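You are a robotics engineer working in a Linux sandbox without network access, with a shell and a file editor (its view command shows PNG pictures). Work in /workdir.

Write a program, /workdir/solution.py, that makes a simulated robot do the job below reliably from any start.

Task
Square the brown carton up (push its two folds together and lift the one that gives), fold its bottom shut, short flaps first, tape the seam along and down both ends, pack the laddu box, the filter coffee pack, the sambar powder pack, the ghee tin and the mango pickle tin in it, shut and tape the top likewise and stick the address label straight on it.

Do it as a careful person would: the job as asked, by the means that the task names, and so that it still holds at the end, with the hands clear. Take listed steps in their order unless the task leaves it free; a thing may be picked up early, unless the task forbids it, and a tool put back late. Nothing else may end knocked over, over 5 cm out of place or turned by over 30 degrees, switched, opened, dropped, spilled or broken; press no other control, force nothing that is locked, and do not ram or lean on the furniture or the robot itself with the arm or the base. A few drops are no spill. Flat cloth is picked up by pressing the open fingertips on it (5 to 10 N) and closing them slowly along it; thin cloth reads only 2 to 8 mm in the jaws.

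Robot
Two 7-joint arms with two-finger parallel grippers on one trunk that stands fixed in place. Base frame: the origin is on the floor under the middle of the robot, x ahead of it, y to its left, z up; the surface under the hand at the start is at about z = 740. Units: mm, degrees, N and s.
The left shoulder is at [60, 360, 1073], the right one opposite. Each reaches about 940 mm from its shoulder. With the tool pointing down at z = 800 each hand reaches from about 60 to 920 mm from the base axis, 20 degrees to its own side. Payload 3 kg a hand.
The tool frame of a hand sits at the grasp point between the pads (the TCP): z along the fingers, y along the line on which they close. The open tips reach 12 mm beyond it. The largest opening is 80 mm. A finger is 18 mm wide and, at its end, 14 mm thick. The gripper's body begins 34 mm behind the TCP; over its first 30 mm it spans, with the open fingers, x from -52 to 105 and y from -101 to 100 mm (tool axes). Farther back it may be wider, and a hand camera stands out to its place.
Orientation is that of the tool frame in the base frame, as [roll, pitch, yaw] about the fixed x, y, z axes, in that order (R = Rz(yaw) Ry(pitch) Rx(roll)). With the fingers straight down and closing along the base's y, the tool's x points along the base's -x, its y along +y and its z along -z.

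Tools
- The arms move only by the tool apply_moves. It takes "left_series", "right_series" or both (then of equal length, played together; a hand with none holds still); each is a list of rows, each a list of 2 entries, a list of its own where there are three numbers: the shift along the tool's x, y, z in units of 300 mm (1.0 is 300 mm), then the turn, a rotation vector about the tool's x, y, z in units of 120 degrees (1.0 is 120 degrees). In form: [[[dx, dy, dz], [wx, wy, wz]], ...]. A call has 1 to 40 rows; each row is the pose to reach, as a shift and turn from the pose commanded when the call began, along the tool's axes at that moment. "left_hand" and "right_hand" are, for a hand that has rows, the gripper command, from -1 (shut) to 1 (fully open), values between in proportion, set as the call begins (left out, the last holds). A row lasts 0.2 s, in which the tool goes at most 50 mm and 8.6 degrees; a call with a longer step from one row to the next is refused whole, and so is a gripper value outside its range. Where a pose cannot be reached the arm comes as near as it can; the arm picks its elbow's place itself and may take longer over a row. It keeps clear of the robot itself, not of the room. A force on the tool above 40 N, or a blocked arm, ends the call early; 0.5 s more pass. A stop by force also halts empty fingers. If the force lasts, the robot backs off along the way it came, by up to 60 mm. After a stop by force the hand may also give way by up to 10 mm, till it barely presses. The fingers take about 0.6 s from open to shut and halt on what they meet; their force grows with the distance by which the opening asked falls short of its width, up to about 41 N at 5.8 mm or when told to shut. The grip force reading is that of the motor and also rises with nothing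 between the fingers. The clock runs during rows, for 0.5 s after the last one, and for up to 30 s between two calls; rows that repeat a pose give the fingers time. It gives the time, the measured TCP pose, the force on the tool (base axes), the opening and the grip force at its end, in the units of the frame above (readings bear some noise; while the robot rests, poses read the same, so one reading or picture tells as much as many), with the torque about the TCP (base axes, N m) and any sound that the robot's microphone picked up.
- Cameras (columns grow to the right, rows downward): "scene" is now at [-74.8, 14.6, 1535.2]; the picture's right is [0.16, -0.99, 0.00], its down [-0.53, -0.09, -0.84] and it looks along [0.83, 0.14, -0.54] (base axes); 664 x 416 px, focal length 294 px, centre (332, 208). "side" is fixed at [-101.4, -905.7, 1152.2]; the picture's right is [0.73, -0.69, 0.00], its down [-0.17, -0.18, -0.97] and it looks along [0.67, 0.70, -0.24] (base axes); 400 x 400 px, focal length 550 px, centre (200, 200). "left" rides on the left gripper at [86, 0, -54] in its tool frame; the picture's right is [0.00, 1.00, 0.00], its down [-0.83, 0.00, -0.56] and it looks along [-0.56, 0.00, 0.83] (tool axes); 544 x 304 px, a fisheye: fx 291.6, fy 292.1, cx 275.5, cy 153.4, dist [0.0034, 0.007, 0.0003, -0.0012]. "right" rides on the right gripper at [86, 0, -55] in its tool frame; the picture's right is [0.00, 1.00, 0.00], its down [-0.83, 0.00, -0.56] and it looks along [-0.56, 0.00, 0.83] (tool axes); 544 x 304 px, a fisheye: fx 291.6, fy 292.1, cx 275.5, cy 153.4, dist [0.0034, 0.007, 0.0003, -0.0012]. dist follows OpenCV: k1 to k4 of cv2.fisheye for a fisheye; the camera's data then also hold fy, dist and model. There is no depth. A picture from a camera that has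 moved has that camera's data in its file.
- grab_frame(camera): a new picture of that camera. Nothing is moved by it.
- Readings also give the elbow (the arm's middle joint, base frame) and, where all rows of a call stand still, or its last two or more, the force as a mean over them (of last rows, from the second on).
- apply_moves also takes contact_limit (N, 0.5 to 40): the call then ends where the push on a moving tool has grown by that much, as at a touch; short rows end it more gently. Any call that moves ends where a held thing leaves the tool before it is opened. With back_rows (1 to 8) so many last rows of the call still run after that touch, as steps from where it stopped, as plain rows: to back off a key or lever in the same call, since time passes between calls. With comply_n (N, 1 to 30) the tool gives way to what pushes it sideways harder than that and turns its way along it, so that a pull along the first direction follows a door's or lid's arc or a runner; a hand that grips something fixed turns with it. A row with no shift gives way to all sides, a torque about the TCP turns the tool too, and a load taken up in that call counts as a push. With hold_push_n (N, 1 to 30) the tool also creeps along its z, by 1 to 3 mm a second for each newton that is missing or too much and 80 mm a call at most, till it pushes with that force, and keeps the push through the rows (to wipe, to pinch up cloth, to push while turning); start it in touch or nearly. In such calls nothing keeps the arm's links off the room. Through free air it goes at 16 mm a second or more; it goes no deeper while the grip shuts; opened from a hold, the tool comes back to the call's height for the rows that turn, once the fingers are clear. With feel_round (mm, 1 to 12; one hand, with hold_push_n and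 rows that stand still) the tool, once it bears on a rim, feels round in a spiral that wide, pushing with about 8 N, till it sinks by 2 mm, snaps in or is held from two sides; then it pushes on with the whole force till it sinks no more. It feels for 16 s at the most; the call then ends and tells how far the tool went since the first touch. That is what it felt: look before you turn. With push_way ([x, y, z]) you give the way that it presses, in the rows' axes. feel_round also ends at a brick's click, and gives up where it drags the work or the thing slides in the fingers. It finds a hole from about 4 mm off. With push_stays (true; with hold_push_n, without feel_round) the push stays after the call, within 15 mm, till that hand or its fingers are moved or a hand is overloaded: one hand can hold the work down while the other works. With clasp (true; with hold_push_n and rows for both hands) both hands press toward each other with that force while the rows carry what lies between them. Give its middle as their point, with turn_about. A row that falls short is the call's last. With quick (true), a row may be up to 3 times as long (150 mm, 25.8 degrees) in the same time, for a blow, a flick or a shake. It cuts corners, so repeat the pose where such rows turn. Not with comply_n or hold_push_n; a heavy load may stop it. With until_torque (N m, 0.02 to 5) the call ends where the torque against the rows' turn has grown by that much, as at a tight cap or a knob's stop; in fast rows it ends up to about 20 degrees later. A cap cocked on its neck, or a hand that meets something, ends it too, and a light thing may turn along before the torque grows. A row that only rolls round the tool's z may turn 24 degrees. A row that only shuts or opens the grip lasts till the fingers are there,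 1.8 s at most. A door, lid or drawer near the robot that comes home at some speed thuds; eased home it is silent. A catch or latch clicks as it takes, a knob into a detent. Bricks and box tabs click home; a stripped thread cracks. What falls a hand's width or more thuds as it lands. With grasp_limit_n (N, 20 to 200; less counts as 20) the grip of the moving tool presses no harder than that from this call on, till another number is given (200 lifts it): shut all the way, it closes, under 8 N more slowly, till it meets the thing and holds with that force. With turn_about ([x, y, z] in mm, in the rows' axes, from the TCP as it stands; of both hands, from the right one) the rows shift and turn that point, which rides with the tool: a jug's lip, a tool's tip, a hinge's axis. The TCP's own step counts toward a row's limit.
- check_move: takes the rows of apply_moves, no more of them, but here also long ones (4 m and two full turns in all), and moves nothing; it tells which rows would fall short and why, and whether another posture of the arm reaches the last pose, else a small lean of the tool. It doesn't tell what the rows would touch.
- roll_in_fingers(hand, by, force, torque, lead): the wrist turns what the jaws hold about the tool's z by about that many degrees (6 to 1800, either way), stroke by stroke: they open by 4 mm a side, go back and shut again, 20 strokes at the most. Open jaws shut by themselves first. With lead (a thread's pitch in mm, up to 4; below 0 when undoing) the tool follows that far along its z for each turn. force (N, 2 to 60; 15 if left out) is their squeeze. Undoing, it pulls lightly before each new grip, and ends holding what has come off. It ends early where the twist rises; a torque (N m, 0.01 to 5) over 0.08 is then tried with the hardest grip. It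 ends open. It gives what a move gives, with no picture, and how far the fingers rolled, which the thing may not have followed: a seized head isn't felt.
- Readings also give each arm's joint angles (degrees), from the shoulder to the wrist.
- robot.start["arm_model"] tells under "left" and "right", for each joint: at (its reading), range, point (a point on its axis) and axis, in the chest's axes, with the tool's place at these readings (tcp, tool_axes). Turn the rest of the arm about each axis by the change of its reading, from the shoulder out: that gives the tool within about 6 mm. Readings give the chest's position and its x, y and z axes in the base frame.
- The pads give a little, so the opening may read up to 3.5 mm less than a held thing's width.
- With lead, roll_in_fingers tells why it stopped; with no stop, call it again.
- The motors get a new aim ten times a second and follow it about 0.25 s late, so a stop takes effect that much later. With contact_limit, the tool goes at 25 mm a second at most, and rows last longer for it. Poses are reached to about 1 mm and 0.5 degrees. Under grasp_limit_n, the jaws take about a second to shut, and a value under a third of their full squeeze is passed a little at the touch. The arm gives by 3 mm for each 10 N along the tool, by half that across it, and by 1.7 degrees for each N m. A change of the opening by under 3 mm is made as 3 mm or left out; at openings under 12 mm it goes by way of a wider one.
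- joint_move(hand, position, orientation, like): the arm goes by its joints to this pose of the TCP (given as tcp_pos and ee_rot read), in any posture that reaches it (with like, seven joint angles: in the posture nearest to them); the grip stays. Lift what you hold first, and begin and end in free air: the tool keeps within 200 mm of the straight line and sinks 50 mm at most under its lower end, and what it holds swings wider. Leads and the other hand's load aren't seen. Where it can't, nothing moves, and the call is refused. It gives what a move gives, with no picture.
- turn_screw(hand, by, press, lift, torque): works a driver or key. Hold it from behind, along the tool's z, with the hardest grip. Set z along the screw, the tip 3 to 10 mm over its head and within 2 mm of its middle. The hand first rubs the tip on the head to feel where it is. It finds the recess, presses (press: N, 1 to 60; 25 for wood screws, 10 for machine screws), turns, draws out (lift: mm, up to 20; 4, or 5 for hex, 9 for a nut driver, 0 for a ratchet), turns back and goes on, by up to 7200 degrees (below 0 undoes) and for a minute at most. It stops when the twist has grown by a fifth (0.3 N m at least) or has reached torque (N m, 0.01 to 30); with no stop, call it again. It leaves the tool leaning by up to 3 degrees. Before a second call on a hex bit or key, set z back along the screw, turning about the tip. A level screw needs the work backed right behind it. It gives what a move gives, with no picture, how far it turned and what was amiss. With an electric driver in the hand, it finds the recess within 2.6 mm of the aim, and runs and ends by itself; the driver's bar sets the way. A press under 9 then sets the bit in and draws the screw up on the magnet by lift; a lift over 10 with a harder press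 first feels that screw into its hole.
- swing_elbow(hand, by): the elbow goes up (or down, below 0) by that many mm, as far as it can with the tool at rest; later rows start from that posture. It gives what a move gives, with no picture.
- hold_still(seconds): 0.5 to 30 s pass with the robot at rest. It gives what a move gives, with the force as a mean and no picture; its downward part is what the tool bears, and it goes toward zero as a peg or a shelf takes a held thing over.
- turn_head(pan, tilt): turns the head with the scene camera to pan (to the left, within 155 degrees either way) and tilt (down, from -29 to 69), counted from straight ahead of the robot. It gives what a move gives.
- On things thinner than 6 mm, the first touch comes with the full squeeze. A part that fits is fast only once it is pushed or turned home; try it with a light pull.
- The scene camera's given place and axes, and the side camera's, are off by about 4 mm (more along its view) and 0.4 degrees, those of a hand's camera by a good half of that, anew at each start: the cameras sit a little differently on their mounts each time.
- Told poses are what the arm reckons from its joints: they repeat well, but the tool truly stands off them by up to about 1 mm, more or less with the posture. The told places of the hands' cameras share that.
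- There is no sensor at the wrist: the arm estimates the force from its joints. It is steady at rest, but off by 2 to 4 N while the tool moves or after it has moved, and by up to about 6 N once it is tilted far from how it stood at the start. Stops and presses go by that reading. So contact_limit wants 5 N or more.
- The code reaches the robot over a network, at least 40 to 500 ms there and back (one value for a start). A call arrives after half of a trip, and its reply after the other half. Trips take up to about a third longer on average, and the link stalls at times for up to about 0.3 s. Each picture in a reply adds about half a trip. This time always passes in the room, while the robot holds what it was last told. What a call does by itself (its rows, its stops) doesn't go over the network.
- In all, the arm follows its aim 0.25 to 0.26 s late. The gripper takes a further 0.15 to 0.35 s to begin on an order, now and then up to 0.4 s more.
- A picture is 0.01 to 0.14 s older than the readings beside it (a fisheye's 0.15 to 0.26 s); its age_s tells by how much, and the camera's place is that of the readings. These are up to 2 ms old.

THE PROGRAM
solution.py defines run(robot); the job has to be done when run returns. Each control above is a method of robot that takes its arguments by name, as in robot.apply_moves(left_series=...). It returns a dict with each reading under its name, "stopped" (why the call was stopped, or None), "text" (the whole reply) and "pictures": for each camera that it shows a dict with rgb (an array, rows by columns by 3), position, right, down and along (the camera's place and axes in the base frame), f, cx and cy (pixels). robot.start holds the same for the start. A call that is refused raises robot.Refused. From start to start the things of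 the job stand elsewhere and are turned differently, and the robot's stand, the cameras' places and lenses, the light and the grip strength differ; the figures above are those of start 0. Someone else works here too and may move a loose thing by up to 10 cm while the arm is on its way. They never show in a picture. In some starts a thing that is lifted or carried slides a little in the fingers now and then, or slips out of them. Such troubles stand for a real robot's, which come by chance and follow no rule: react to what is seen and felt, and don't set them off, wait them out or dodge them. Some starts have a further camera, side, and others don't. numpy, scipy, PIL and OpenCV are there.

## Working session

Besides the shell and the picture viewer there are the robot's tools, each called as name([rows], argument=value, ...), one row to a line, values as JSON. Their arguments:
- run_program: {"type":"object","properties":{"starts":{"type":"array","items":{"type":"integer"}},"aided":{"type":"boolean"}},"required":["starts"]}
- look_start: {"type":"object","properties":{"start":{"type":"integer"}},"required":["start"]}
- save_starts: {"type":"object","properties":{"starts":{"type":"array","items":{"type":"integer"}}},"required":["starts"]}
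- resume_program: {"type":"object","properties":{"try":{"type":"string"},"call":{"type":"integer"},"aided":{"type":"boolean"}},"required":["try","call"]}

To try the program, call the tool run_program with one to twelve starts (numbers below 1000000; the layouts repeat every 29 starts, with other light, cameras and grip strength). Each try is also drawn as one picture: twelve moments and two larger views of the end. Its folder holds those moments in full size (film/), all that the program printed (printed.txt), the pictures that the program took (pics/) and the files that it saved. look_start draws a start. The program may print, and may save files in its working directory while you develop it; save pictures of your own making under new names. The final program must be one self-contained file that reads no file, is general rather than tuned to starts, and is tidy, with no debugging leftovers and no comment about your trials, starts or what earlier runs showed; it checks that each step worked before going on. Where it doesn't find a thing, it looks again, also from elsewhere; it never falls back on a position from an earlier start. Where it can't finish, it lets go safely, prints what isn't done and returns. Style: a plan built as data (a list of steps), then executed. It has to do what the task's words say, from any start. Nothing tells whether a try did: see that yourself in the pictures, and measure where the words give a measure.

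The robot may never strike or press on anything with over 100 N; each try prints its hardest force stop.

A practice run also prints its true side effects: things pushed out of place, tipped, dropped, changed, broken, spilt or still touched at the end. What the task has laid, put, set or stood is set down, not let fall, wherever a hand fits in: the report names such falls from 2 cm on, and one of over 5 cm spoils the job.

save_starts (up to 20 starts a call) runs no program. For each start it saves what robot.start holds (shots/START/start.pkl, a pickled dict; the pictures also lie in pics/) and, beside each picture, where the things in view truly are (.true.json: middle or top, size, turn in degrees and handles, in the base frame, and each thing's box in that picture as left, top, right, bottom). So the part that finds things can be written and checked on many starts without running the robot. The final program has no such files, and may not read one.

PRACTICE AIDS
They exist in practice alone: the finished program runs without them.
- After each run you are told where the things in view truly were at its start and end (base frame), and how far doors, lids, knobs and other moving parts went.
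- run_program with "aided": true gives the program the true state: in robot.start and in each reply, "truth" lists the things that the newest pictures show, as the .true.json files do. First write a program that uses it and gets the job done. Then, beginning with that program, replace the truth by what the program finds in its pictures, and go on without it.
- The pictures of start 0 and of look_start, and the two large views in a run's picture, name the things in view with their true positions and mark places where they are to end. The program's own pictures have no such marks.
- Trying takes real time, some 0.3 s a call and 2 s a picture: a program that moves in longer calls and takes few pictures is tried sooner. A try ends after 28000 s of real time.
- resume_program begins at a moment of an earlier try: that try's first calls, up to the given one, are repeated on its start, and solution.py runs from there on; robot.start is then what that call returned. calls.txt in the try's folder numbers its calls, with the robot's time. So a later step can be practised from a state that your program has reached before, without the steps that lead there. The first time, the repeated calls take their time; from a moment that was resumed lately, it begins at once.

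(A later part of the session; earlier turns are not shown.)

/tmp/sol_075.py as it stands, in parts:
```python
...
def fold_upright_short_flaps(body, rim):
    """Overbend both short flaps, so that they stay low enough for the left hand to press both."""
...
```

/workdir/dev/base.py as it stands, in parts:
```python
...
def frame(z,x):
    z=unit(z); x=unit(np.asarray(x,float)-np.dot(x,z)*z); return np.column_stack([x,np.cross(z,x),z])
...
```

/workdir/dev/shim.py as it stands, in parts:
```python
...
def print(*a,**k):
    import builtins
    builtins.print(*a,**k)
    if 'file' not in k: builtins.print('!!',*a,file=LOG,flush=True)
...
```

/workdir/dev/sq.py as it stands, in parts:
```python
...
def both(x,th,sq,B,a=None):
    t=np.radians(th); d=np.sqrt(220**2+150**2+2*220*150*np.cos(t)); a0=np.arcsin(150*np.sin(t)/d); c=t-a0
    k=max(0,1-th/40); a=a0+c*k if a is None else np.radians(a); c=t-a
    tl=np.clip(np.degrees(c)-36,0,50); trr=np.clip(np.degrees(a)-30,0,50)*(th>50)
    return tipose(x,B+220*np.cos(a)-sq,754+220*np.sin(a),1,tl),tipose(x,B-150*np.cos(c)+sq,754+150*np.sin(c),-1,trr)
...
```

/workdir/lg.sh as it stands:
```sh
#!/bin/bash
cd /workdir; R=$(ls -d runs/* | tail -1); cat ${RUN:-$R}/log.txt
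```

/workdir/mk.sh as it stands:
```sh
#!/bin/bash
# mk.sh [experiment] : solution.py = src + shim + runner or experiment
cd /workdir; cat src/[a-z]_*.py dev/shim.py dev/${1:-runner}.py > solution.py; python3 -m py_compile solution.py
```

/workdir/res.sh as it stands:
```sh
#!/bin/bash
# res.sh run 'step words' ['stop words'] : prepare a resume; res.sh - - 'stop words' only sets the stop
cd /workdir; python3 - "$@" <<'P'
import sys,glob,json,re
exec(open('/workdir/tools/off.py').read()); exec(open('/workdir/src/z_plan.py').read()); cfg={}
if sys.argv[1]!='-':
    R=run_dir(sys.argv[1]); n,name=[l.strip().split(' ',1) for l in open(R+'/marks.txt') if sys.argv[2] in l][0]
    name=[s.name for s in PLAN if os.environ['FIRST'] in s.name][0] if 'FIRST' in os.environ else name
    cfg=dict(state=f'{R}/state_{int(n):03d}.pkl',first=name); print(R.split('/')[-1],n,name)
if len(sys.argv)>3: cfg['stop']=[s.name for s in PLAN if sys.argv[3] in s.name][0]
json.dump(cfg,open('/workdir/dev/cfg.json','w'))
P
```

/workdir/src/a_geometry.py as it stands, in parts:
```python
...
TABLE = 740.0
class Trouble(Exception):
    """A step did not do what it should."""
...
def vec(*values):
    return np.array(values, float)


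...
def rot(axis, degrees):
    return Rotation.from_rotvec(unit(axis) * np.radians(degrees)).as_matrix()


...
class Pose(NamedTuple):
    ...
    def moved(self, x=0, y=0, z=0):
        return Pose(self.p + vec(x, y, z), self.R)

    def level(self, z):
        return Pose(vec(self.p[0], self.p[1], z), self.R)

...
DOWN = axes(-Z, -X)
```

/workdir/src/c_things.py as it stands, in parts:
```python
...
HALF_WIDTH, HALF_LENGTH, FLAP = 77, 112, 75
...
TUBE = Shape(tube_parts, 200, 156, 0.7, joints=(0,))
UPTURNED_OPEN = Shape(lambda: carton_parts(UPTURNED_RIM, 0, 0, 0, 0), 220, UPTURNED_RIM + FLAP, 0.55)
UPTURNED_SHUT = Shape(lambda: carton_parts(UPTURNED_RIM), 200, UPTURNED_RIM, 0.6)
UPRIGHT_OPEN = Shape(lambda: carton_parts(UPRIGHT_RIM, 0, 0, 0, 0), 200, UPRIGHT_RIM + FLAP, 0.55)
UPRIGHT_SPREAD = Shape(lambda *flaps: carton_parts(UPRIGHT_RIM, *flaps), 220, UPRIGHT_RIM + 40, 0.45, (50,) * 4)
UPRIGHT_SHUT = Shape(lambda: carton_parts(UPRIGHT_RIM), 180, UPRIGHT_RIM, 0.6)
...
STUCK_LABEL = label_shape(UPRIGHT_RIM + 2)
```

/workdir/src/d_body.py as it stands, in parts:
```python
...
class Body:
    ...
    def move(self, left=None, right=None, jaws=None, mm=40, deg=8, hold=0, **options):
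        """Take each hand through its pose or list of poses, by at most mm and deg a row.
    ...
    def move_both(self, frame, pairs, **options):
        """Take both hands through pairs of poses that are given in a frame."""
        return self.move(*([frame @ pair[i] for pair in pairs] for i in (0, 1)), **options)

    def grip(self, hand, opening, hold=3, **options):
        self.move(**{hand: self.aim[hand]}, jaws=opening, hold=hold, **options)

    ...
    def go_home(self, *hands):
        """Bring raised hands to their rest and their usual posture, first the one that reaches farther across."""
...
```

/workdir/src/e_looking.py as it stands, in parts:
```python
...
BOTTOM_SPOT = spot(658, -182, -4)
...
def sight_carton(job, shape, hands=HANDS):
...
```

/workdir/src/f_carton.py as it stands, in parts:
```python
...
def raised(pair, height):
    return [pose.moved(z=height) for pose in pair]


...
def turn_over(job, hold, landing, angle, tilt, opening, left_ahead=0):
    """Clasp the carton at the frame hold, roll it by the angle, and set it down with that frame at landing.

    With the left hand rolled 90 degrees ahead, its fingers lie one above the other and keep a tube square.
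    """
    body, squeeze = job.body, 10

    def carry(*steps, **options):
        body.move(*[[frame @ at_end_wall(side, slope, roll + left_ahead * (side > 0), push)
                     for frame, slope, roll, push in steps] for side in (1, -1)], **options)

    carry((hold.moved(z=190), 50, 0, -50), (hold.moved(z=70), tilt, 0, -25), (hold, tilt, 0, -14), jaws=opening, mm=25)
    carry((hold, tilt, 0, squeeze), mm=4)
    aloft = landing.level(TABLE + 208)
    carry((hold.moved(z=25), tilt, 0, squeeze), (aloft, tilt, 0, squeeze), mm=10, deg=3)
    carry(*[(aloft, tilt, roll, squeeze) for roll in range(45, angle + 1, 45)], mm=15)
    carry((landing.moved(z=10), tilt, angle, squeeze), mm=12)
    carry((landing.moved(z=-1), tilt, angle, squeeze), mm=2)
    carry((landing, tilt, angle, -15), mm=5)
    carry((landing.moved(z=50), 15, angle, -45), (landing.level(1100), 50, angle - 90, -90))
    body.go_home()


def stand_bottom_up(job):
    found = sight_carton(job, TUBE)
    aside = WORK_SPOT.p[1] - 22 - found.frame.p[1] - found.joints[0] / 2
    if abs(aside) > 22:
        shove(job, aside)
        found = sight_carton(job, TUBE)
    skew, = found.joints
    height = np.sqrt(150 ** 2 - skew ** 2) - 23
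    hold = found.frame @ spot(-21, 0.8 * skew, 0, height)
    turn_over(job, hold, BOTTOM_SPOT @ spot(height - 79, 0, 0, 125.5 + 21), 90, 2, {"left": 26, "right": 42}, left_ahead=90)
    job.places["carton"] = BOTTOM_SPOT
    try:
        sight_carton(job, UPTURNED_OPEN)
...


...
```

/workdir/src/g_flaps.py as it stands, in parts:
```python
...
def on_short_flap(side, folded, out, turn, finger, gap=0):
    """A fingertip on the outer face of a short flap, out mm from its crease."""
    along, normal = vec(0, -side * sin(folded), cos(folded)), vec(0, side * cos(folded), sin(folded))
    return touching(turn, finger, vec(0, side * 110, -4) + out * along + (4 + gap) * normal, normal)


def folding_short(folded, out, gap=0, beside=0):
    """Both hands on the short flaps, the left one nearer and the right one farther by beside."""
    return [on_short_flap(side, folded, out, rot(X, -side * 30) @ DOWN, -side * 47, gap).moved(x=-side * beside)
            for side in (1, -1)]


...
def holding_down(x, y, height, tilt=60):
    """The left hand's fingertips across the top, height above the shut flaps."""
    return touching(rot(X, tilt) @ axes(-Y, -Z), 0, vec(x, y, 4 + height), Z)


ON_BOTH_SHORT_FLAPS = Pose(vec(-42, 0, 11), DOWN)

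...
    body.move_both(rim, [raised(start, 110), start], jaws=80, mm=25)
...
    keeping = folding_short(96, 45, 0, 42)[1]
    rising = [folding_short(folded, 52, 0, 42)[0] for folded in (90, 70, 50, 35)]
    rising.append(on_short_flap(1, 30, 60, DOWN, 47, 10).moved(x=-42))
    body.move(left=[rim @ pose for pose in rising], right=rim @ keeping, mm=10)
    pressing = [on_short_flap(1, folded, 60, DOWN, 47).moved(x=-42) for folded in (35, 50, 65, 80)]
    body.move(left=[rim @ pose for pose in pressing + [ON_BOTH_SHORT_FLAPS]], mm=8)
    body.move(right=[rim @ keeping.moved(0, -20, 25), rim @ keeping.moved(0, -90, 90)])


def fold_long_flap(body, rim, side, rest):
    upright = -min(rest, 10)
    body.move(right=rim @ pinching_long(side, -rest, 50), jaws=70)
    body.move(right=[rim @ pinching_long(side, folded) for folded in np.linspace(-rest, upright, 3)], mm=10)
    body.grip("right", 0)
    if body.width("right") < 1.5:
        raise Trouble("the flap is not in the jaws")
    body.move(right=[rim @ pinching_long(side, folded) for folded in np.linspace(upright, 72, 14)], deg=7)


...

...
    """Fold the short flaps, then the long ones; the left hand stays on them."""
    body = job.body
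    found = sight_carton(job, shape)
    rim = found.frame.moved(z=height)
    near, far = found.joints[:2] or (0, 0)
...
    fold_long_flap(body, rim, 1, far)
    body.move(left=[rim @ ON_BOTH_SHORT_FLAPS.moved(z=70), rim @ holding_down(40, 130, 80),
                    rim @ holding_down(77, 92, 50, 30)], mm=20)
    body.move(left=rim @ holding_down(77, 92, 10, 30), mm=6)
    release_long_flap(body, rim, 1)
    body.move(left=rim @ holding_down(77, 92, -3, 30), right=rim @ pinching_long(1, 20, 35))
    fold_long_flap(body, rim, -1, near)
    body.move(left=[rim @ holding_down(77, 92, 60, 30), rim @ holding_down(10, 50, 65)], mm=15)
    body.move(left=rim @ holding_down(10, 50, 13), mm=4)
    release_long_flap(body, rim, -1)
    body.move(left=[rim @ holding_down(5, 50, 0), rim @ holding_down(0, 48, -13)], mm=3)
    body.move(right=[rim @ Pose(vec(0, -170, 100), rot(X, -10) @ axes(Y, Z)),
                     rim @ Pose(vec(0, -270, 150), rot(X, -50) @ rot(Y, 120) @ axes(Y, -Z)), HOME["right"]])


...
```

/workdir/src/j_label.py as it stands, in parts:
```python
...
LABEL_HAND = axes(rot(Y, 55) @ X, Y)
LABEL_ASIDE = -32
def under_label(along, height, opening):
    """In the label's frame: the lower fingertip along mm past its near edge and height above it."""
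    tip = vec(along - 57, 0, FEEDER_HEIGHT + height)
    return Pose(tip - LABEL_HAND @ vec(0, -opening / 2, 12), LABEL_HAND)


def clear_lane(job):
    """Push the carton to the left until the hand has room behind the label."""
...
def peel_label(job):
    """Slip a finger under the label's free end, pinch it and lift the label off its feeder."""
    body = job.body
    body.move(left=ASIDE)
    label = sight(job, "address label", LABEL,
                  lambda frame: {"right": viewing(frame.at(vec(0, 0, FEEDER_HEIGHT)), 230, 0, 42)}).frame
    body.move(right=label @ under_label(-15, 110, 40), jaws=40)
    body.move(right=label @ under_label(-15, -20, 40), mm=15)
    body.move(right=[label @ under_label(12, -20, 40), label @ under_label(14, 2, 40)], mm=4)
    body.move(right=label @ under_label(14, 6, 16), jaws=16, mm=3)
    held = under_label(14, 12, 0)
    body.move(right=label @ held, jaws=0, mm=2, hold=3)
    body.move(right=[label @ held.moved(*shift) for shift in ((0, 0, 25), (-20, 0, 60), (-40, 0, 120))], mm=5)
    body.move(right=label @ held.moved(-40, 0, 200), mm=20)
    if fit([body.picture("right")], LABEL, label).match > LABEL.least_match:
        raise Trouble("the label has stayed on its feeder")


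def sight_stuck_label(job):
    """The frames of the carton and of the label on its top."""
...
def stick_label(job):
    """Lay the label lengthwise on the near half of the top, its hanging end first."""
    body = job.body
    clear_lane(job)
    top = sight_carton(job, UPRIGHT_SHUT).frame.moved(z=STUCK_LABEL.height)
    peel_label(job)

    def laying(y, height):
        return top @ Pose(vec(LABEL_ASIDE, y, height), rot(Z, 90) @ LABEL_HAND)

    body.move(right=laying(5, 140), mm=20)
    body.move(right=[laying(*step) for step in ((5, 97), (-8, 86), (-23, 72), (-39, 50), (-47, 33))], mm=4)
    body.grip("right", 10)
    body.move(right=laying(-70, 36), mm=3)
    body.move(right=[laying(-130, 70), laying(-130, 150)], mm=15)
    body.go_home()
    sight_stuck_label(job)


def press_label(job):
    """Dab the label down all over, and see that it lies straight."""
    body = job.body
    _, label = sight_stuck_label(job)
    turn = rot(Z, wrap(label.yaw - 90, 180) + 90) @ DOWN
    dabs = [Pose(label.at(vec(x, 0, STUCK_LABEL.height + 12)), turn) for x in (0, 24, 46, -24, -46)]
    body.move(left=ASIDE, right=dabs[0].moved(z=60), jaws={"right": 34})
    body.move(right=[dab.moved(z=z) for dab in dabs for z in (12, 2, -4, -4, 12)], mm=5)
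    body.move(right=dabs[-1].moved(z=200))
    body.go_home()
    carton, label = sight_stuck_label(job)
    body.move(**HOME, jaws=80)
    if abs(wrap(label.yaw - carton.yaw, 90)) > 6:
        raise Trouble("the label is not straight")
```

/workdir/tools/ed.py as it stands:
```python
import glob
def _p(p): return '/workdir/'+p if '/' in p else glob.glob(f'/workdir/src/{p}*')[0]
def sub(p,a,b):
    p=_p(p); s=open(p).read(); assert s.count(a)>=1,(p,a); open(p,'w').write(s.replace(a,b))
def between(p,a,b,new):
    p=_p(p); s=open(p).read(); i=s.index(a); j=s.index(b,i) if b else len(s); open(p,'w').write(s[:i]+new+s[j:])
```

```bash
cd /workdir && python3 - <<'E'
exec(open('/workdir/tools/ed.py').read())
sub('f_carton',"landing.level(TABLE + 190)","landing.level(TABLE + 208)")
sub('f_carton',"""    job.places["carton"] = BOTTOM_SPOT
    sight_carton(job, UPTURNED_OPEN)
""","""    job.places["carton"] = BOTTOM_SPOT
    try:
        sight_carton(job, UPTURNED_OPEN)
    except Lost:
        raise Trouble("the carton does not stand bottom up") from None
""")
sub('c_things',"UPTURNED_RIM + FLAP, 0.45)","UPTURNED_RIM + FLAP, 0.55)")
sub('c_things',"UPRIGHT_RIM + FLAP, 0.45)","UPRIGHT_RIM + FLAP, 0.55)")
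between('g_flaps',"def fold_upright_short_flaps","def fold_long_flap",'''def fold_short_flaps(body, rim, spread, overbend):
    """Fold both short flaps past square; the right hand keeps its flap down until the left hand presses both."""
    arc = [(-65, 88, 8), (-60, 72, 12), (-45, 62, 8), (-20, 58, 3)] if spread else [(0, 58, 15)]
    arc += [(0, 58), (15, 58), (30, 58), (45, 58), (60, 56, 0, 14), (75, 54, 0, 28), (90, 52, 0, 42)]
    start = folding_short(*arc[0])
    body.move_both(rim, [raised(start, 110), start], jaws=80, mm=25)
    body.move_both(rim, [folding_short(*step) for step in arc[1:]], mm=8)
    body.move_both(rim, [folding_short(100, 50, 0, 42), folding_short(overbend, 48, 0, 42)], mm=4)
    keeping = folding_short(96, 45, 0, 42)[1]
    rising = [folding_short(folded, 52, 0, 42)[0] for folded in (90, 70, 50, 35)]
    rising.append(on_short_flap(1, 30, 60, DOWN, 47, 10).moved(x=-42))
    body.move(left=[rim @ pose for pose in rising], right=rim @ keeping, mm=10)
    pressing = [on_short_flap(1, folded, 60, DOWN, 47).moved(x=-42) for folded in (35, 50, 65, 80)]
    body.move(left=[rim @ pose for pose in pressing + [ON_BOTH_SHORT_FLAPS]], mm=8)
    body.move(right=[rim @ keeping.moved(0, -20, 25), rim @ keeping.moved(0, -90, 90)])


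''')
sub('g_flaps',"def fold_shut(job, shape, height, fold_short_flaps):","def fold_shut(job, shape, height, overbend):")
sub('g_flaps',"    fold_short_flaps(body, rim)\n","    fold_short_flaps(body, rim, bool(found.joints), overbend)\n")
sub('z_plan',"fold_upright_short_flaps","116")
sub('z_plan',"fold_spread_short_flaps","108")
E
./mk.sh; ./res.sh 79:61 'stand the carton' 'tape the bottom'
```

```text
079_start61 33 stand the carton bottom up
```

resume_program(try="079_start61", call=33, aided=true)

```text
start 61: the program ran to its end; ended at 130 s after 41 calls; force stops 1, the hardest at 42 N; side effects: none; picture: runs/086_start61/film.png
truly, at the start (base frame, mm): laddu box middle [654.0, 303.0, 757.0], turned 23.0 degrees; brown carton inside top [698.0, -88.0, 818.0], turned -123.0 degrees; filter coffee pack middle [651.0, 181.0, 758.0], turned -22.0 degrees; sambar powder pack middle [797.0, 273.0, 755.0], turned -3.0 degrees; ghee tin middle [795.0, 99.0, 760.0], turned -91.0 degrees; mango pickle tin middle [866.0, 195.0, 760.0], turned -86.0 degrees; address label middle [897.0, -261.0, 815.0], turned -88.0 degrees; brown carton back bottom flap middle [579.0, -189.0, 751.0], turned to 0.0 degrees (shut 90.0, open 0.0); brown carton back wall middle [653.0, -238.0, 751.0], turned to 178.0 degrees (shut 90.0, open 0.0); brown carton right bottom flap middle [563.0, -221.0, 744.0], turned to -0.0 degrees (shut 90.0, open 0.0); brown carton back top flap middle [727.0, -287.0, 751.0], turned to 0.0 degrees (shut 90.0, open 0.0); brown carton front bottom flap middle [661.0, -64.0, 742.0], turned to 0.0 degrees (shut 90.0, open 0.0); brown carton left bottom flap middle [683.0, -37.0, 748.0], turned to 0.0 degrees (shut 90.0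, open 0.0); brown carton left wall middle [754.0, -83.0, 748.0], turned to 2.0 degrees (shut 90.0, open 0.0); brown carton front top flap middle [809.0, -161.0, 742.0], turned to 0.0 degrees (shut 90.0, open 0.0); brown carton left top flap middle [825.0, -130.0, 748.0], turned to 0.0 degrees (shut 90.0, open 0.0)
truly, at the end (base frame, mm): brown carton middle [586.0, -183.0, 866.0], turned -69.0 degrees; laddu box middle [654.0, 303.0, 757.0], turned 23.0 degrees; brown carton inside top [658.0, -156.0, 911.0], turned -69.0 degrees; filter coffee pack middle [651.0, 181.0, 758.0], turned -22.0 degrees; sambar powder pack middle [797.0, 273.0, 755.0], turned -3.0 degrees; ghee tin middle [795.0, 99.0, 760.0], turned -91.0 degrees; mango pickle tin middle [866.0, 195.0, 760.0], turned -86.0 degrees; address label middle [897.0, -261.0, 816.0], turned -88.0 degrees; brown carton right bottom flap middle [697.0, -251.0, 943.0], turned to 37.4 degrees (shut 90.0, open 0.0); brown carton front bottom flap middle [579.0, -186.0, 955.0], turned to -11.6 degrees (shut 90.0, open 0.0); brown carton left bottom flap middle [626.0, -84.0, 945.0], turned to 32.3 degrees (shut 90.0, open 0.0); brown carton right wall middle [702.0, -273.0, 866.0], turned to 79.4 degrees (shut 90.0, open 0.0); brown carton back bottom flap middle [746.0, -151.0, 954.0], turned to -13.7 degrees (shut 90.0, open 0.0); brown carton left wall middle [622.0, -64.0, 866.0], turned to 79.4 degrees (shut 90.0, open 0.0); brown carton back wall middle [737.0, -155.0, 866.0], turned to 100.6 degrees (shut 90.0, open 0.0); brown carton right top flap middle [701.0, -274.0, 781.0], turned to -1.4 degrees (shut 90.0, open 0.0)
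truly, parts that move: brown carton back bottom flap turns from 90 (shut) to 0 (open) degrees: 0 at the start, -32.3 to 0.5 on the way, -13.7 at the end; brown carton back wall turns from 90 (shut) to 0 (open) degrees: 178 at the start, 45 to 178 on the way, 100.6 at the end; brown carton right bottom flap turns from 90 (shut) to 0 (open) degrees: -0 at the start, -0.1 to 66.6 on the way, 37.4 at the end; brown carton back top flap turns from 90 (shut) to 0 (open) degrees: 0 at the start, 0 to 0 on the way, 0 at the end; brown carton front bottom flap turns from 90 (shut) to 0 (open) degrees: 0 at the start, -25 to 0 on the way, -11.6 at the end; brown carton left bottom flap turns from 90 (shut) to 0 (open) degrees: 0 at the start, 0 to 61.7 on the way, 32.3 at the end; brown carton left wall turns from 90 (shut) to 0 (open) degrees: 2 at the start, 2 to 135 on the way, 79.4 at the end; brown carton front top flap turns from 90 (shut) to 0 (open) degrees: 0 at the start, 0 to 0 on the way, 0 at the end
Trouble in 'fold the bottom shut': the arm stopped: stopped in row 4 (right hand): the force on the tool passed its limit at 42 N (the readings are from after the stop); the commanded pose is now the measured one
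Trouble in 'fold the bottom shut': the carton is not to be seen at its place
```

```bash
cd /workdir && ./lg.sh | cut -c1-220
```

```text
=== stand the carton bottom up @33 t=65 real=62
#34 L[592,-70,1120] R[591,-354,1120] | C[643,-211,742]-11 lw=84 
   see TUBE [645,-213] -10.4 [-18] m0.97 s1.00 err[ 2.5 -1.1] 0.6 
#37 L[647,-84,867] w26.0 R[596,-360,866] F[3,2,-2] w42.0 | C[643,-211,742]-11 lw=84 
#38 L[649,-98,867] e[6,10,1]/1 F[3,17,7] R[601,-346,867] e[0,-9,1]/1 F[2,-15,3] | C[644,-218,742]-11 lw=86 
#39 L[716,-60,947] e[4,10,-1]/0 F[1,13,1] R[697,-311,947] e[0,-10,-1]/1 F[4,-15,-3] | C[719,-182,821]-5t3 lw=88 
#40 L[717,-60,946] e[4,9,-2]/0 F[4,13,0] R[697,-312,948] e[1,-10,0]/1 F[2,-15,-4] | C[582,-178,933]-4t92  
#41 L[717,-60,895] e[4,10,-1]/1 F[2,13,0] R[696,-311,896] e[0,-10,0]/1 F[3,-13,0] | C[581,-177,882]-5t92  
#42 L[716,-61,887] e[4,8,2]/0 F[2,14,8] R[697,-313,887] e[0,-11,1]/1 F[2,-15,2] | C[582,-178,872]-4t92  
#43 L[715,-45,887] R[695,-326,886] F[3,2,-3] | C[581,-177,866]-3  
#44 L[720,33,1100] R[690,-403,1100] | C[581,-177,866]-3  
#45 Jl [19,4,4,102,0,74,24] 
#46 Jr [3,-4,0,111,0,73,2] 
#47 L[620,-53,1182] R[620,-312,1181] | C[581,-177,866]-3  
   see UPTURNED_OPEN [659,-184] -3.3  m0.73 s1.00 err[ 1.2 -2.6] -0.3 
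=== fold the bottom shut @49 t=96 real=97
#50 L[621,-55,1181] R[621,-313,1181] | C[581,-177,866]-3  
   see UPTURNED_OPEN [659,-184] -3.2  m0.72 s1.00 err[ 1.7 -3.1] -0.2 
#53 L[670,-3,952] w80.0 R[649,-366,952] w80.0 | C[581,-177,866]-3  
#54 L[632,-77,924] e[9,4,17]/3 F[14,4,25] q[20,34,16,99,33,34,5] R[694,-288,921] e[-1,-1,14]/2 F[-10,0,24] q[-1,27,1,107,41,53,-25] | C[585,-189,865]18t91 bbf=-32 fbf=-25 lbf=60 lw=74 rbf=66 rtf=-2 
#55 L[636,-76,924] e[12,2,39]/4 F[3,2,6] q[19,34,17,100,34,33,4] R[698,-290,923] e[2,0,38]/4 F[0,-4,5] q[-2,27,1,106,42,54,-26] | C[591,-203,866]20 bbf=-15 lbf=62 lw=81 rbf=66 stopped in row 4 (right hand): the force on 
!! Trouble in 'fold the bottom shut': the arm stopped: stopped in row 4 (right hand): the force on the tool passed its limit at 42 N (the readings are from after the stop); the commanded pose is now the measured one
#58 L[636,-76,924] F[2,2,7] w80.0 | C[591,-203,866]20 bbf=-15 lbf=62 lw=81 rbf=66 
#59 L[634,-81,1046] e[-2,-4,-4]/1 | C[592,-202,866]21 bbf=-15 fbf=-12 lbf=32 lw=82 rbf=67 
#60 R[698,-289,922] F[2,-2,4] w80.0 | C[592,-202,866]21 bbf=-15 fbf=-12 lbf=32 lw=82 rbf=67 
#61 R[697,-287,1046] e[0,3,-4]/1 | C[586,-183,866]21 bbf=-14 fbf=-12 lbf=32 lw=79 rbf=37 
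#62 Jl [18,4,5,101,0,74,23] 
#63 Jr [4,-4,-2,111,0,73,2] 
#64 L[621,-55,1181] R[622,-313,1181] | C[586,-183,866]21 bbf=-14 fbf=-12 lbf=32 lw=79 rbf=37 
   see UPTURNED_OPEN NONE [('[1159,243]', 0.44, np.float64(0.05)), ('[676,-177]', 0.41, np.float64(1.0))]
!! Trouble in 'fold the bottom shut': the carton is not to be seen at its place
#69 L[621,-55,1181] | C[586,-183,866]21 bbf=-14 fbf=-12 lbf=32 lw=79 rbf=37 
#70 R[622,-313,1181] | C[586,-183,866]21 bbf=-14 fbf=-12 lbf=32 lw=79 rbf=37 
#71 Jl [18,5,5,101,0,74,23] 
#72 Jr [4,-4,-2,112,0,72,2] 
FAIL fold the bottom shut
```

```bash
cd /workdir && for r in runs/075_* runs/079_*; do echo -n "${r#runs/} "; awk '/=== fold the bottom/{f=1} /=== tape the bottom/{f=0} f' $r/log.txt | sed -n '3,11p' | python3 -c "
import sys,re
L=sys.stdin.read().splitlines()
if len(L)>8 and 'err' in L[0]: print(re.search(r'err.*',L[0]).group(0),'|',*[re.sub(r'C\[\d+,(-\d+),\d+\]',r'\1 ',L[i].split('|')[1])+'|' for i in (1,3,5,7)])
else: print()
"; done | cut -c1-190
```

```text
075_start30 
075_start32 err[0.8 2.3] 0.0  |  -177 -5  |  -177 -5 lbf=118 rbf=112 |  -177 -5 lbf=61 rbf=58 |  -182 -4  |
075_start33 err[ 1.6 -0.1] -0.3  |  -177 -4  |  -177 -4 lbf=116 rbf=116 |  -176 -4 lbf=59 rbf=59 |  -176 -4  |
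075_start34 err[-0.7 -1. ] -0.3  |  -177 -4  |  -179 -4 lbf=116 rbf=114 |  -179 -4 lbf=60 rbf=60 |  -178 -4  |
075_start35 err[1.2 2. ] 0.7  |  -176 -5  |  -179 -5 lbf=119 rbf=111 |  -179 -4 lbf=62 rbf=58 |  -186 -3  |
075_start39 err[-1.3  0.8] 0.4  |  -176 -5  |  -179 -4 lbf=118 rbf=111 |  -179 -4 lbf=60 rbf=58 |  -188 -3  |
075_start40 err[ 2.8 -1.4] 0.2  |  -176 -4  |  -181 -4 lbf=118 rbf=111 |  -181 -4 lbf=60 rbf=58 |  -187 -4 lbf=88 rbf=88 |
075_start42 err[-0.7  2.1] -0.0  |  -177 -5  |  -176 -5 lbf=116 rbf=115 |  -175 -4 lbf=60 rbf=59 |  -174 -4 rbf=88 |
075_start43 err[0.3 4.2] 0.4  |  -176 -5  |  -171 -5 lbf=114 rbf=117 |  -171 -5 lbf=59 rbf=60 |  -165 -5 lw=88 rbf=88 |
075_start44 err[ 0.1 -2. ] 0.2  |  -176 -5  |  -174 -4 lbf=112 rbf=119 |  -175 -4 lbf=57 rbf=60 |  -164 -5 lw=87 |
079_start29 err[ 1.2 -0. ] 0.1  |  -177 -4  |  -181 -4 lbf=118 rbf=112 |  -181 -4 lbf=60 rbf=58 |  -186 -3  |
079_start30 err[0.4 0.5] -1.0  |  -176 -4  |  -172 -4 lbf=114 rbf=118 |  -172 -4 lbf=59 rbf=61 |  -166 -5 lw=88 |
079_start36 
079_start38 err[ 3.5 -0.8] -0.1  |  -177 -4  |  -179 -4 lbf=118 rbf=115 |  -179 -4 lbf=60 rbf=59 |  -181 -4  |
079_start41 err[-0.4 -4.3] -0.5  |  -177 -3  |  -185 -3 lbf=119 rbf=110 |  -185 -3 lbf=61 rbf=58 |  -194 -2  |
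079_start60 err[-0.5  0. ] -0.8  |  -176 -4  |  -173 -4 lbf=116 rbf=117 |  -173 -4 lbf=60 rbf=60 |  -171 -4 lw=88 |
079_start61 err[ 1.8 -0.5] -0.3  |  -177 -4  |  -184 -4 lbf=121 rbf=109 |  -183 -4 lbf=62 rbf=57 |  -196 -3 rbf=70 |
079_start62 err[0.3 2.3] 1.0  |  -177 -4  |  -179 -4 lbf=119 rbf=113 |  -179 -4 lbf=61 rbf=58 |  -180 -4  |
079_start66 err[-0.4 -0.4] 0.3  |  -177 -5  |  -178 -5 lbf=116 rbf=116 |  -178 -5 lbf=59 rbf=59 |  -178 -5  |
079_start71 
```

```bash
cd /workdir && python3 - <<'E'
exec(open('/workdir/tools/ed.py').read())
between('g_flaps',"def fold_short_flaps","def fold_long_flap",'''def fold_upright_short_flaps(body, rim):
    """Overbend both short flaps, so that they stay low enough for the left hand to press both."""
    start = folding_short(0, 44, 15)
    body.move_both(rim, [raised(start, 110), start], jaws=80, mm=25)
    body.move_both(rim, [folding_short(folded, 44 - folded / 15) for folded in range(0, 91, 15)], mm=8)
    body.move_both(rim, [folding_short(folded, 38) for folded in (105, 120, 135, 145)], mm=4)
    body.move_both(rim, [folding_short(folded, 38) for folded in (125, 105, 90, 70, 50)], mm=10)
    left, right = raised(folding_short(40, 45), 70)
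    body.move_both(rim, [(left, right), (left.moved(z=20), right.moved(0, -120, 20))])
    body.move(left=[rim @ ON_BOTH_SHORT_FLAPS.moved(z=110), rim @ ON_BOTH_SHORT_FLAPS.moved(z=50)], mm=25)
    body.move(left=rim @ ON_BOTH_SHORT_FLAPS, mm=5)


def fold_spread_short_flaps(body, rim):
    """Fold both short flaps; the right hand keeps its flap down until the left hand presses both."""
    start = folding_short(-65, 88, 8)
    body.move_both(rim, [raised(start, 110), start], jaws=80, mm=25)
    arc = ((-60, 72, 12), (-45, 62, 8), (-20, 58, 3), (0, 58), (15, 58), (30, 58), (45, 58),
           (60, 56, 0, 14), (75, 54, 0, 28), (90, 52, 0, 42))
    body.move_both(rim, [folding_short(*step) for step in arc], mm=8)
    body.move_both(rim, [folding_short(100, 50, 0, 42), folding_short(108, 48, 0, 42)], mm=4)
    keeping = folding_short(96, 45, 0, 42)[1]
    rising = [folding_short(folded, 52, 0, 42)[0] for folded in (90, 70, 50, 35)]
    rising.append(on_short_flap(1, 30, 60, DOWN, 47, 10).moved(x=-42))
    body.move(left=[rim @ pose for pose in rising], right=rim @ keeping, mm=10)
    pressing = [on_short_flap(1, folded, 60, DOWN, 47).moved(x=-42) for folded in (35, 50, 65, 80)]
    body.move(left=[rim @ pose for pose in pressing + [ON_BOTH_SHORT_FLAPS]], mm=8)
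    body.move(right=[rim @ keeping.moved(0, -20, 25), rim @ keeping.moved(0, -90, 90)])


''')
sub('g_flaps',"def fold_shut(job, shape, height, overbend):","def fold_shut(job, shape, height, fold_short_flaps):")
sub('g_flaps',"    fold_short_flaps(body, rim, bool(found.joints), overbend)\n","    fold_short_flaps(body, rim)\n")
sub('z_plan',"116","fold_upright_short_flaps")
sub('z_plan',"108","fold_spread_short_flaps")
E
./mk.sh; ./res.sh 79:61 'fold the bottom' 'tape the bottom'
```

```text
079_start61 49 fold the bottom shut
```

resume_program(try="079_start61", call=49, aided=true)

```text
start 61: the program ran to its end; ended at 172 s after 31 calls; force stops 0; side effects: parcel back bottom is still touched; parcel front bottom is still touched; picture: runs/087_start61/film.png
truly, at the start (base frame, mm): laddu box middle [654.0, 303.0, 757.0], turned 23.0 degrees; brown carton inside top [698.0, -88.0, 818.0], turned -123.0 degrees; filter coffee pack middle [651.0, 181.0, 758.0], turned -22.0 degrees; sambar powder pack middle [797.0, 273.0, 755.0], turned -3.0 degrees; ghee tin middle [795.0, 99.0, 760.0], turned -91.0 degrees; mango pickle tin middle [866.0, 195.0, 760.0], turned -86.0 degrees; address label middle [897.0, -261.0, 815.0], turned -88.0 degrees; brown carton back bottom flap middle [579.0, -189.0, 751.0], turned to 0.0 degrees (shut 90.0, open 0.0); brown carton back wall middle [653.0, -238.0, 751.0], turned to 178.0 degrees (shut 90.0, open 0.0); brown carton right bottom flap middle [563.0, -221.0, 744.0], turned to -0.0 degrees (shut 90.0, open 0.0); brown carton back top flap middle [727.0, -287.0, 751.0], turned to 0.0 degrees (shut 90.0, open 0.0); brown carton front bottom flap middle [661.0, -64.0, 742.0], turned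 to 0.0 degrees (shut 90.0, open 0.0); brown carton left bottom flap middle [683.0, -37.0, 748.0], turned to 0.0 degrees (shut 90.0, open 0.0); brown carton left wall middle [754.0, -83.0, 748.0], turned to 2.0 degrees (shut 90.0, open 0.0); brown carton front top flap middle [809.0, -161.0, 742.0], turned to 0.0 degrees (shut 90.0, open 0.0); brown carton left top flap middle [825.0, -130.0, 748.0], turned to 0.0 degrees (shut 90.0, open 0.0)
truly, at the end (base frame, mm): brown carton middle [584.0, -187.0, 866.0], turned -94.0 degrees; laddu box middle [654.0, 303.0, 757.0], turned 23.0 degrees; brown carton inside top [660.0, -193.0, 911.0], turned -94.0 degrees; filter coffee pack middle [651.0, 181.0, 758.0], turned -22.0 degrees; sambar powder pack middle [797.0, 273.0, 755.0], turned -3.0 degrees; ghee tin middle [795.0, 99.0, 760.0], turned -91.0 degrees; mango pickle tin middle [866.0, 195.0, 760.0], turned -86.0 degrees; address label middle [897.0, -261.0, 815.0], turned -88.0 degrees; brown carton left bottom flap middle [666.0, -119.0, 913.0], turned to 90.0 degrees (shut 90.0, open 0.0); brown carton back bottom flap middle [699.0, -194.0, 917.0], turned to 90.3 degrees (shut 90.0, open 0.0); brown carton front bottom flap middle [622.0, -190.0, 917.0], turned to 90.3 degrees (shut 90.0, open 0.0); brown carton left wall middle [668.0, -80.0, 866.0], turned to 90.3 degrees (shut 90.0, open 0.0); brown carton back wall middle [737.0, -197.0, 866.0], turned to 89.7 degrees (shut 90.0, open 0.0); brown carton right bottom flap middle [655.0, -266.0, 913.0], turned to 90.0 degrees (shut 90.0, open 0.0); brown carton left top flap middle [669.0, -81.0, 781.0], turned to -0.0 degrees (shut 90.0, open 0.0); brown carton back top flap middle [736.0, -197.0, 778.0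], turned to 1.2 degrees (shut 90.0, open 0.0)
truly, parts that move: brown carton back bottom flap turns from 90 (shut) to 0 (open) degrees: 0 at the start, 0 to 90.3 on the way, 90.3 at the end; brown carton back wall turns from 90 (shut) to 0 (open) degrees: 178 at the start, 88.7 to 178 on the way, 89.7 at the end; brown carton right bottom flap turns from 90 (shut) to 0 (open) degrees: -0 at the start, -0 to 131.5 on the way, 90 at the end; brown carton back top flap turns from 90 (shut) to 0 (open) degrees: 0 at the start, 0 to 2.7 on the way, 1.2 at the end; brown carton front bottom flap turns from 90 (shut) to 0 (open) degrees: 0 at the start, 0 to 90.3 on the way, 90.3 at the end; brown carton left bottom flap turns from 90 (shut) to 0 (open) degrees: 0 at the start, 0 to 143.5 on the way, 90 at the end; brown carton left wall turns from 90 (shut) to 0 (open) degrees: 2 at the start, 2 to 91.3 on the way, 90.3 at the end; brown carton front top flap turns from 90 (shut) to 0 (open) degrees: 0 at the start, 0 to 3.7 on the way, 3.7 at the end
```

```bash
cd /workdir && ./lg.sh | cut -c1-220
```

```text
=== fold the bottom shut @49 t=97 real=28
#50 L[621,-54,1181] R[622,-313,1181] | C[581,-177,866]-4  
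   see UPTURNED_OPEN [660,-183] -4.3  m0.70 s1.00 err[ 2.2 -0.9] -0.3 
#53 L[674,-2,938] w80.0 R[646,-364,937] w80.0 | C[581,-177,866]-4  
#54 L[670,-67,911] e[2,1,4]/1 F[2,2,7] R[652,-299,910] F[0,-3,4] | C[583,-182,866]-5 lbf=81 rbf=84 
#55 L[669,-63,872] e[0,-2,3]/0 F[1,-4,5] R[651,-304,873] e[1,1,4]/0 F[0,4,6] | C[583,-182,866]-5 lbf=144 rbf=132 
#56 L[670,-52,927] R[650,-315,927] | C[583,-182,866]-4 lbf=74 rbf=68 
#57 L[670,-49,1026] R[641,-437,1026] | C[583,-182,866]-4 lbf=74 rbf=68 
#58 L[618,-180,978] | C[583,-182,866]-4 lbf=74 rbf=68 
#59 L[618,-180,928] | C[582,-186,866]-3  
#60 R[726,-343,975] F[4,2,-3] w70.0 | C[582,-186,866]-3  
#61 R[728,-293,976] | C[582,-186,866]-3  
#62 R[728,-293,976] F[5,1,-1] w3.3 g43 | C[581,-186,866]-4  
#63 R[667,-289,940] F[5,2,6] | C[576,-185,866]-4t89 bbf=68 ftf=4 
#64 L[744,-93,985] (rF[6,0,6]) | C[576,-185,866]-4t89 bbf=68 lbf=88 rbf=88 
#65 L[744,-93,950] e[0,0,6]/1 F[0,-3,12] (rF[7,2,5]) | C[575,-185,866]-4 bbf=68 lbf=88 rbf=88 
#66 (lF[0,-3,12]) R[667,-289,941] e[0,-1,4]/2 F[5,0,5] w9.6 | C[575,-185,866]-4 bbf=69 lbf=88 rbf=88 
#67 (lF[1,-3,8]) R[665,-318,938] F[2,4,-3] | C[576,-185,866]-4 bbf=73 
#68 L[744,-93,935] e[0,0,4]/0 F[1,-3,7] R[705,-326,976] | C[578,-185,866]-4 bbf=88 btf=3 
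#69 R[571,-331,975] F[6,2,-3] w69.8 | C[578,-185,866]-4  
#70 R[575,-281,976] F[4,2,-2] | C[578,-185,866]-4  
#71 R[575,-281,976] w3.3 g43 | C[580,-185,866]-3  
#72 R[638,-287,941] e[1,-1,3]/2 F[3,0,4] | C[588,-188,869]-3t91 fbf=68 
#73 L[674,-131,1001] (rF[3,0,10]) | C[589,-187,870]-4t91 bbf=53 fbf=68 lbf=88 rbf=88 
#74 L[674,-132,952] e[0,0,3]/0 F[2,0,7] (rF[3,3,7]) | C[590,-187,868]-4t91 bbf=64 fbf=68 lbf=88 rbf=88 
#75 R[638,-287,942] e[0,-1,4]/2 F[4,1,2] w9.8 | C[591,-187,866]-4 bbf=65 fbf=66 lbf=88 rbf=88 
#76 (lF[-1,1,8]) R[635,-316,938] F[4,2,-5] | C[591,-188,866]-4 bbf=65 fbf=66 lbf=88 rbf=88 
#77 L[667,-131,934] e[3,2,12]/0 F[2,3,20] q[14,47,28,81,10,41,-69] | C[584,-187,866]-4  
#78 (lF[2,3,20]) R[600,-340,1150] | C[584,-187,866]-4  
=== tape the bottom @78 t=172 real=105
```

```bash
cd /workdir && python3 - <<'E'
exec(open('/workdir/tools/ed.py').read())
sub('j_label',"""    body.move(right=label @ under_label(14, 6, 16), jaws=16, mm=3)
    held = under_label(14, 12, 0)
""","""    body.move(right=label @ under_label(18, 8, 16), jaws=16, mm=3)
    held = under_label(20, 12, 0)
""")
between('j_label','    """Lay the label lengthwise',"def press_label",'''    """Lay the label lengthwise on the near half of the top; the left hand pins it while the right one lets go."""
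    body = job.body
    clear_lane(job)
    top = sight_carton(job, UPRIGHT_SHUT).frame.moved(z=STUCK_LABEL.height)
    peel_label(job)

    def laying(y, height):
        return top @ Pose(vec(LABEL_ASIDE, y, height), rot(Z, 90) @ LABEL_HAND)

    def pinning(y, height):
        return top @ holding_down(LABEL_ASIDE, y, height, 55)

    body.move(right=laying(5, 140), mm=20)
    body.move(right=[laying(*step) for step in ((5, 97), (-8, 86), (-23, 72), (-39, 50), (-47, 33))], mm=4)
    body.move(left=[pinning(150, 150), pinning(50, 35)], jaws=30)
    body.move(left=[pinning(38, 8), pinning(38, -9)], mm=4)
    body.grip("right", 10)
    body.move(right=laying(-75, 30), mm=3)
    body.move(right=[laying(-130, 70), laying(-130, 150)], mm=15)
    body.move(left=[pinning(38, 30), pinning(100, 170)], mm=20)
    body.go_home()
    sight_stuck_label(job)


''')
E
./mk.sh; ./res.sh 79:41 'stick the label'
```

```text
079_start41 340 stick the label on
```

resume_program(try="079_start41", call=340, aided=true)

```text
start 41: the program ran to its end; ended at 967 s after 49 calls; force stops 0; side effects: none; picture: runs/088_start41/film.png
truly, at the start (base frame, mm): brown carton middle [729.0, -115.0, 742.0], turned -104.0 degrees; laddu box middle [624.0, 280.0, 757.0], turned -32.0 degrees; brown carton inside top [686.0, -104.0, 818.0], turned -104.0 degrees; filter coffee pack middle [612.0, 155.0, 758.0], turned -26.0 degrees; sambar powder pack middle [771.0, 253.0, 755.0], turned -9.0 degrees; ghee tin middle [762.0, 81.0, 760.0], turned -83.0 degrees; mango pickle tin middle [854.0, 137.0, 760.0], turned -75.0 degrees; address label middle [891.0, -285.0, 815.0], turned -95.0 degrees; brown carton back bottom flap middle [606.0, -238.0, 751.0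], turned to 0.0 degrees (shut 90.0, open 0.0); brown carton right bottom flap middle [602.0, -273.0, 744.0], turned to -0.0 degrees (shut 90.0, open 0.0); brown carton back wall middle [692.0, -260.0, 751.0], turned to 178.0 degrees (shut 90.0, open 0.0); brown carton back top flap middle [779.0, -282.0, 751.0], turned to 0.0 degrees (shut 90.0, open 0.0); brown carton front bottom flap middle [643.0, -93.0, 742.0], turned to 0.0 degrees (shut 90.0, open 0.0); brown carton left bottom flap middle [655.0, -60.0, 748.0], turned to 0.0 degrees (shut 90.0, open 0.0); brown carton left wall middle [737.0, -80.0, 748.0], turned to 2.0 degrees (shut 90.0, open 0.0); brown carton front top flap middle [815.0, -136.0, 742.0], turned to 0.0 degrees (shut 90.0, open 0.0)
truly, at the end (base frame, mm): brown carton middle [755.0, -80.0, 792.0], turned -89.0 degrees; address label middle [644.0, -91.0, 845.0], turned 1.0 degrees; brown carton left top flap middle [675.0, -5.0, 839.0], turned to 89.9 degrees (shut 90.0, open 0.0); brown carton right top flap middle [682.0, -153.0, 839.0], turned to 89.9 degrees (shut 90.0, open 0.0); brown carton back top flap middle [640.0, -77.0, 843.0], turned to 90.2 degrees (shut 90.0, open 0.0); brown carton left wall middle [676.0, 33.0, 792.0], turned to 92.3 degrees (shut 90.0, open 0.0); brown carton front top flap middle [717.0, -81.0, 843.0], turned to 90.2 degrees (shut 90.0, open 0.0); brown carton right wall middle [681.0, -191.0, 792.0], turned to 92.3 degrees (shut 90.0, open 0.0); brown carton back wall middle [602.0, -78.0, 792.0], turned to 87.7 degrees (shut 90.0, open 0.0)
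truly, parts that move: brown carton back bottom flap turns from 90 (shut) to 0 (open) degrees: 0 at the start, 0 to 90.3 on the way, 90 at the end; brown carton right bottom flap turns from 90 (shut) to 0 (open) degrees: -0 at the start, -0.1 to 110.2 on the way, 89.7 at the end; brown carton back wall turns from 90 (shut) to 0 (open) degrees: 178 at the start, 45 to 178 on the way, 87.7 at the end; brown carton back top flap turns from 90 (shut) to 0 (open) degrees: 0 at the start, -100.8 to 90.3 on the way, 90.2 at the end; brown carton front bottom flap turns from 90 (shut) to 0 (open) degrees: 0 at the start, 0 to 90.3 on the way, 90 at the end; brown carton left bottom flap turns from 90 (shut) to 0 (open) degrees: 0 at the start, 0 to 118.6 on the way, 89.7 at the end; brown carton left wall turns from 90 (shut) to 0 (open) degrees: 2 at the start, 2 to 135 on the way, 92.3 at the end; brown carton front top flap turns from 90 (shut) to 0 (open) degrees: 0 at the start, -101.2 to 90.3 on the way, 90.2 at the end
```

```bash
cd /workdir && ./lg.sh | cut -c1-180
```

```text
=== stick the label on @340 t=845 real=912
#341 L[639,-10,1033] R[639,-268,1033] | C[754,-140,792]-1 lw=92 
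   see UPRIGHT_SHUT [677,-139] -0.9  m0.93 s1.00 err[-0.3 -0.7] 0.1 
#344 L[600,250,1150] w60.1 R[674,-293,805] w60.1 | C[754,-140,792]-1  
#345 R[675,-205,806] | C[756,-78,792]1  lad[685,-122,765]-5 fil[687,-41,765]-1t9 sam[687,-54,797]-1t9 ghe[657,-122,802]-63 man[713,-121,802]-63 
#346 R[674,-250,1005] | C[756,-78,792]1  
#347 L[639,52,1033] R[639,-206,1033] | C[756,-78,792]1 lw=92 
   see UPRIGHT_SHUT [678,-81] 1.3  m0.93 s1.00 err[-1.  -1.4] 0.3 
#350 L[600,480,1150] | C[756,-78,792]1  
#351 R[834,-292,951] | C[756,-78,792]1  
   see LABEL [890,-287] -5.3  m0.96 s1.00 err[-0.5 -1.6] -0.3 
#353 R[828,-281,947] w40.0 | C[756,-78,792]1  
#354 R[828,-281,816] | C[756,-78,792]1  
#355 R[856,-284,839] | C[756,-78,792]1  add[893,-285,823]-95 
#356 R[851,-283,837] w15.8 | C[756,-78,792]1  add[894,-285,826]-95 
#357 R[848,-283,840] e[2,-1,3]/1 F[3,0,4] w0.4 g34 | C[756,-78,792]1  add[877,-284,846]-95t57 
#358 R[807,-279,956] | C[756,-78,792]1  add[831,-279,911]-95t63 
#359 R[807,-279,1036] | C[756,-78,792]1  add[832,-279,991]-95t62 
#361 R[646,-76,984] | C[756,-78,792]1 lw=92 add[643,-53,939]1t64 
#362 R[647,-128,877] | C[755,-79,792]2  add[645,-82,863]1t6 
#363 L[646,-28,899] w30.2 | C[755,-80,792]1 lw=92 
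#364 L[646,-41,860] e[1,0,5]/0 F[-3,1,11] | C[755,-80,792]1 lw=92 add[644,-83,863]1t9 
#365 (lF[-2,1,10]) R[647,-129,878] w10.4 | C[755,-80,792]1 lw=92 add[644,-87,863]1t22 
#366 (lF[-2,1,11]) R[648,-156,875] | C[755,-80,792]1 lw=92 add[644,-91,846]1t3 
#367 (lF[-1,1,10]) R[649,-212,994] | C[755,-80,792]1 lw=92 add[644,-91,846]1t2 
#368 L[644,21,1033] | C[755,-80,792]1 lw=92 add[644,-91,845]1 
#369 Jr [-9,-4,10,111,1,72,1] 
#370 Jl [23,4,0,101,0,74,23] 
#371 L[640,48,1032] R[640,-211,1033] | C[755,-80,792]1 lw=92 
   see UPRIGHT_SHUT [678,-83] 1.2  m0.71 s1.00 err[-0.3 -1.4] 0.2 
   label [-34.9 -10.2   0. ] 89.59700383852936 0.9856822
=== press the label down @373 t=927 real=1037
#374 L[640,46,1032] R[640,-212,1033] | C[755,-80,792]1 lw=92 
   see UPRIGHT_SHUT [678,-83] 1.3  m0.71 s1.00 err[-0.2 -1.7] 0.3 
   label [-34.9  -9.9   0. ] 89.18230178568263 0.9794288
#377 L[600,481,1150] R[643,-95,917] w34.6 | C[755,-80,792]1 lw=92 
#378 R[642,-49,859] | C[755,-80,792]1 lw=92 
#379 R[644,-140,857] e[0,-1,4]/0 F[-3,-2,8] | C[755,-80,792]1  
#380 R[643,-140,869] | C[755,-80,792]1  
#381 R[644,-140,1057] | C[755,-80,792]1 lw=92 
#382 Jr [-9,-4,11,111,1,72,2] 
#383 Jl [16,4,8,101,0,74,23] 
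#384 L[639,46,1033] R[639,-212,1033] | C[755,-80,792]1 lw=92 
   see UPRIGHT_SHUT [678,-83] 1.3  m0.71 s1.00 err[-0.  -1.7] 0.3 
   label [-35.2 -10.    0. ] 89.46270737710174 0.97961426
#387 L[601,130,1150] w79.9 R[600,-339,1150] w79.9 | C[755,-80,792]1 lw=92 
=== end @387 t=966 real=1065
```

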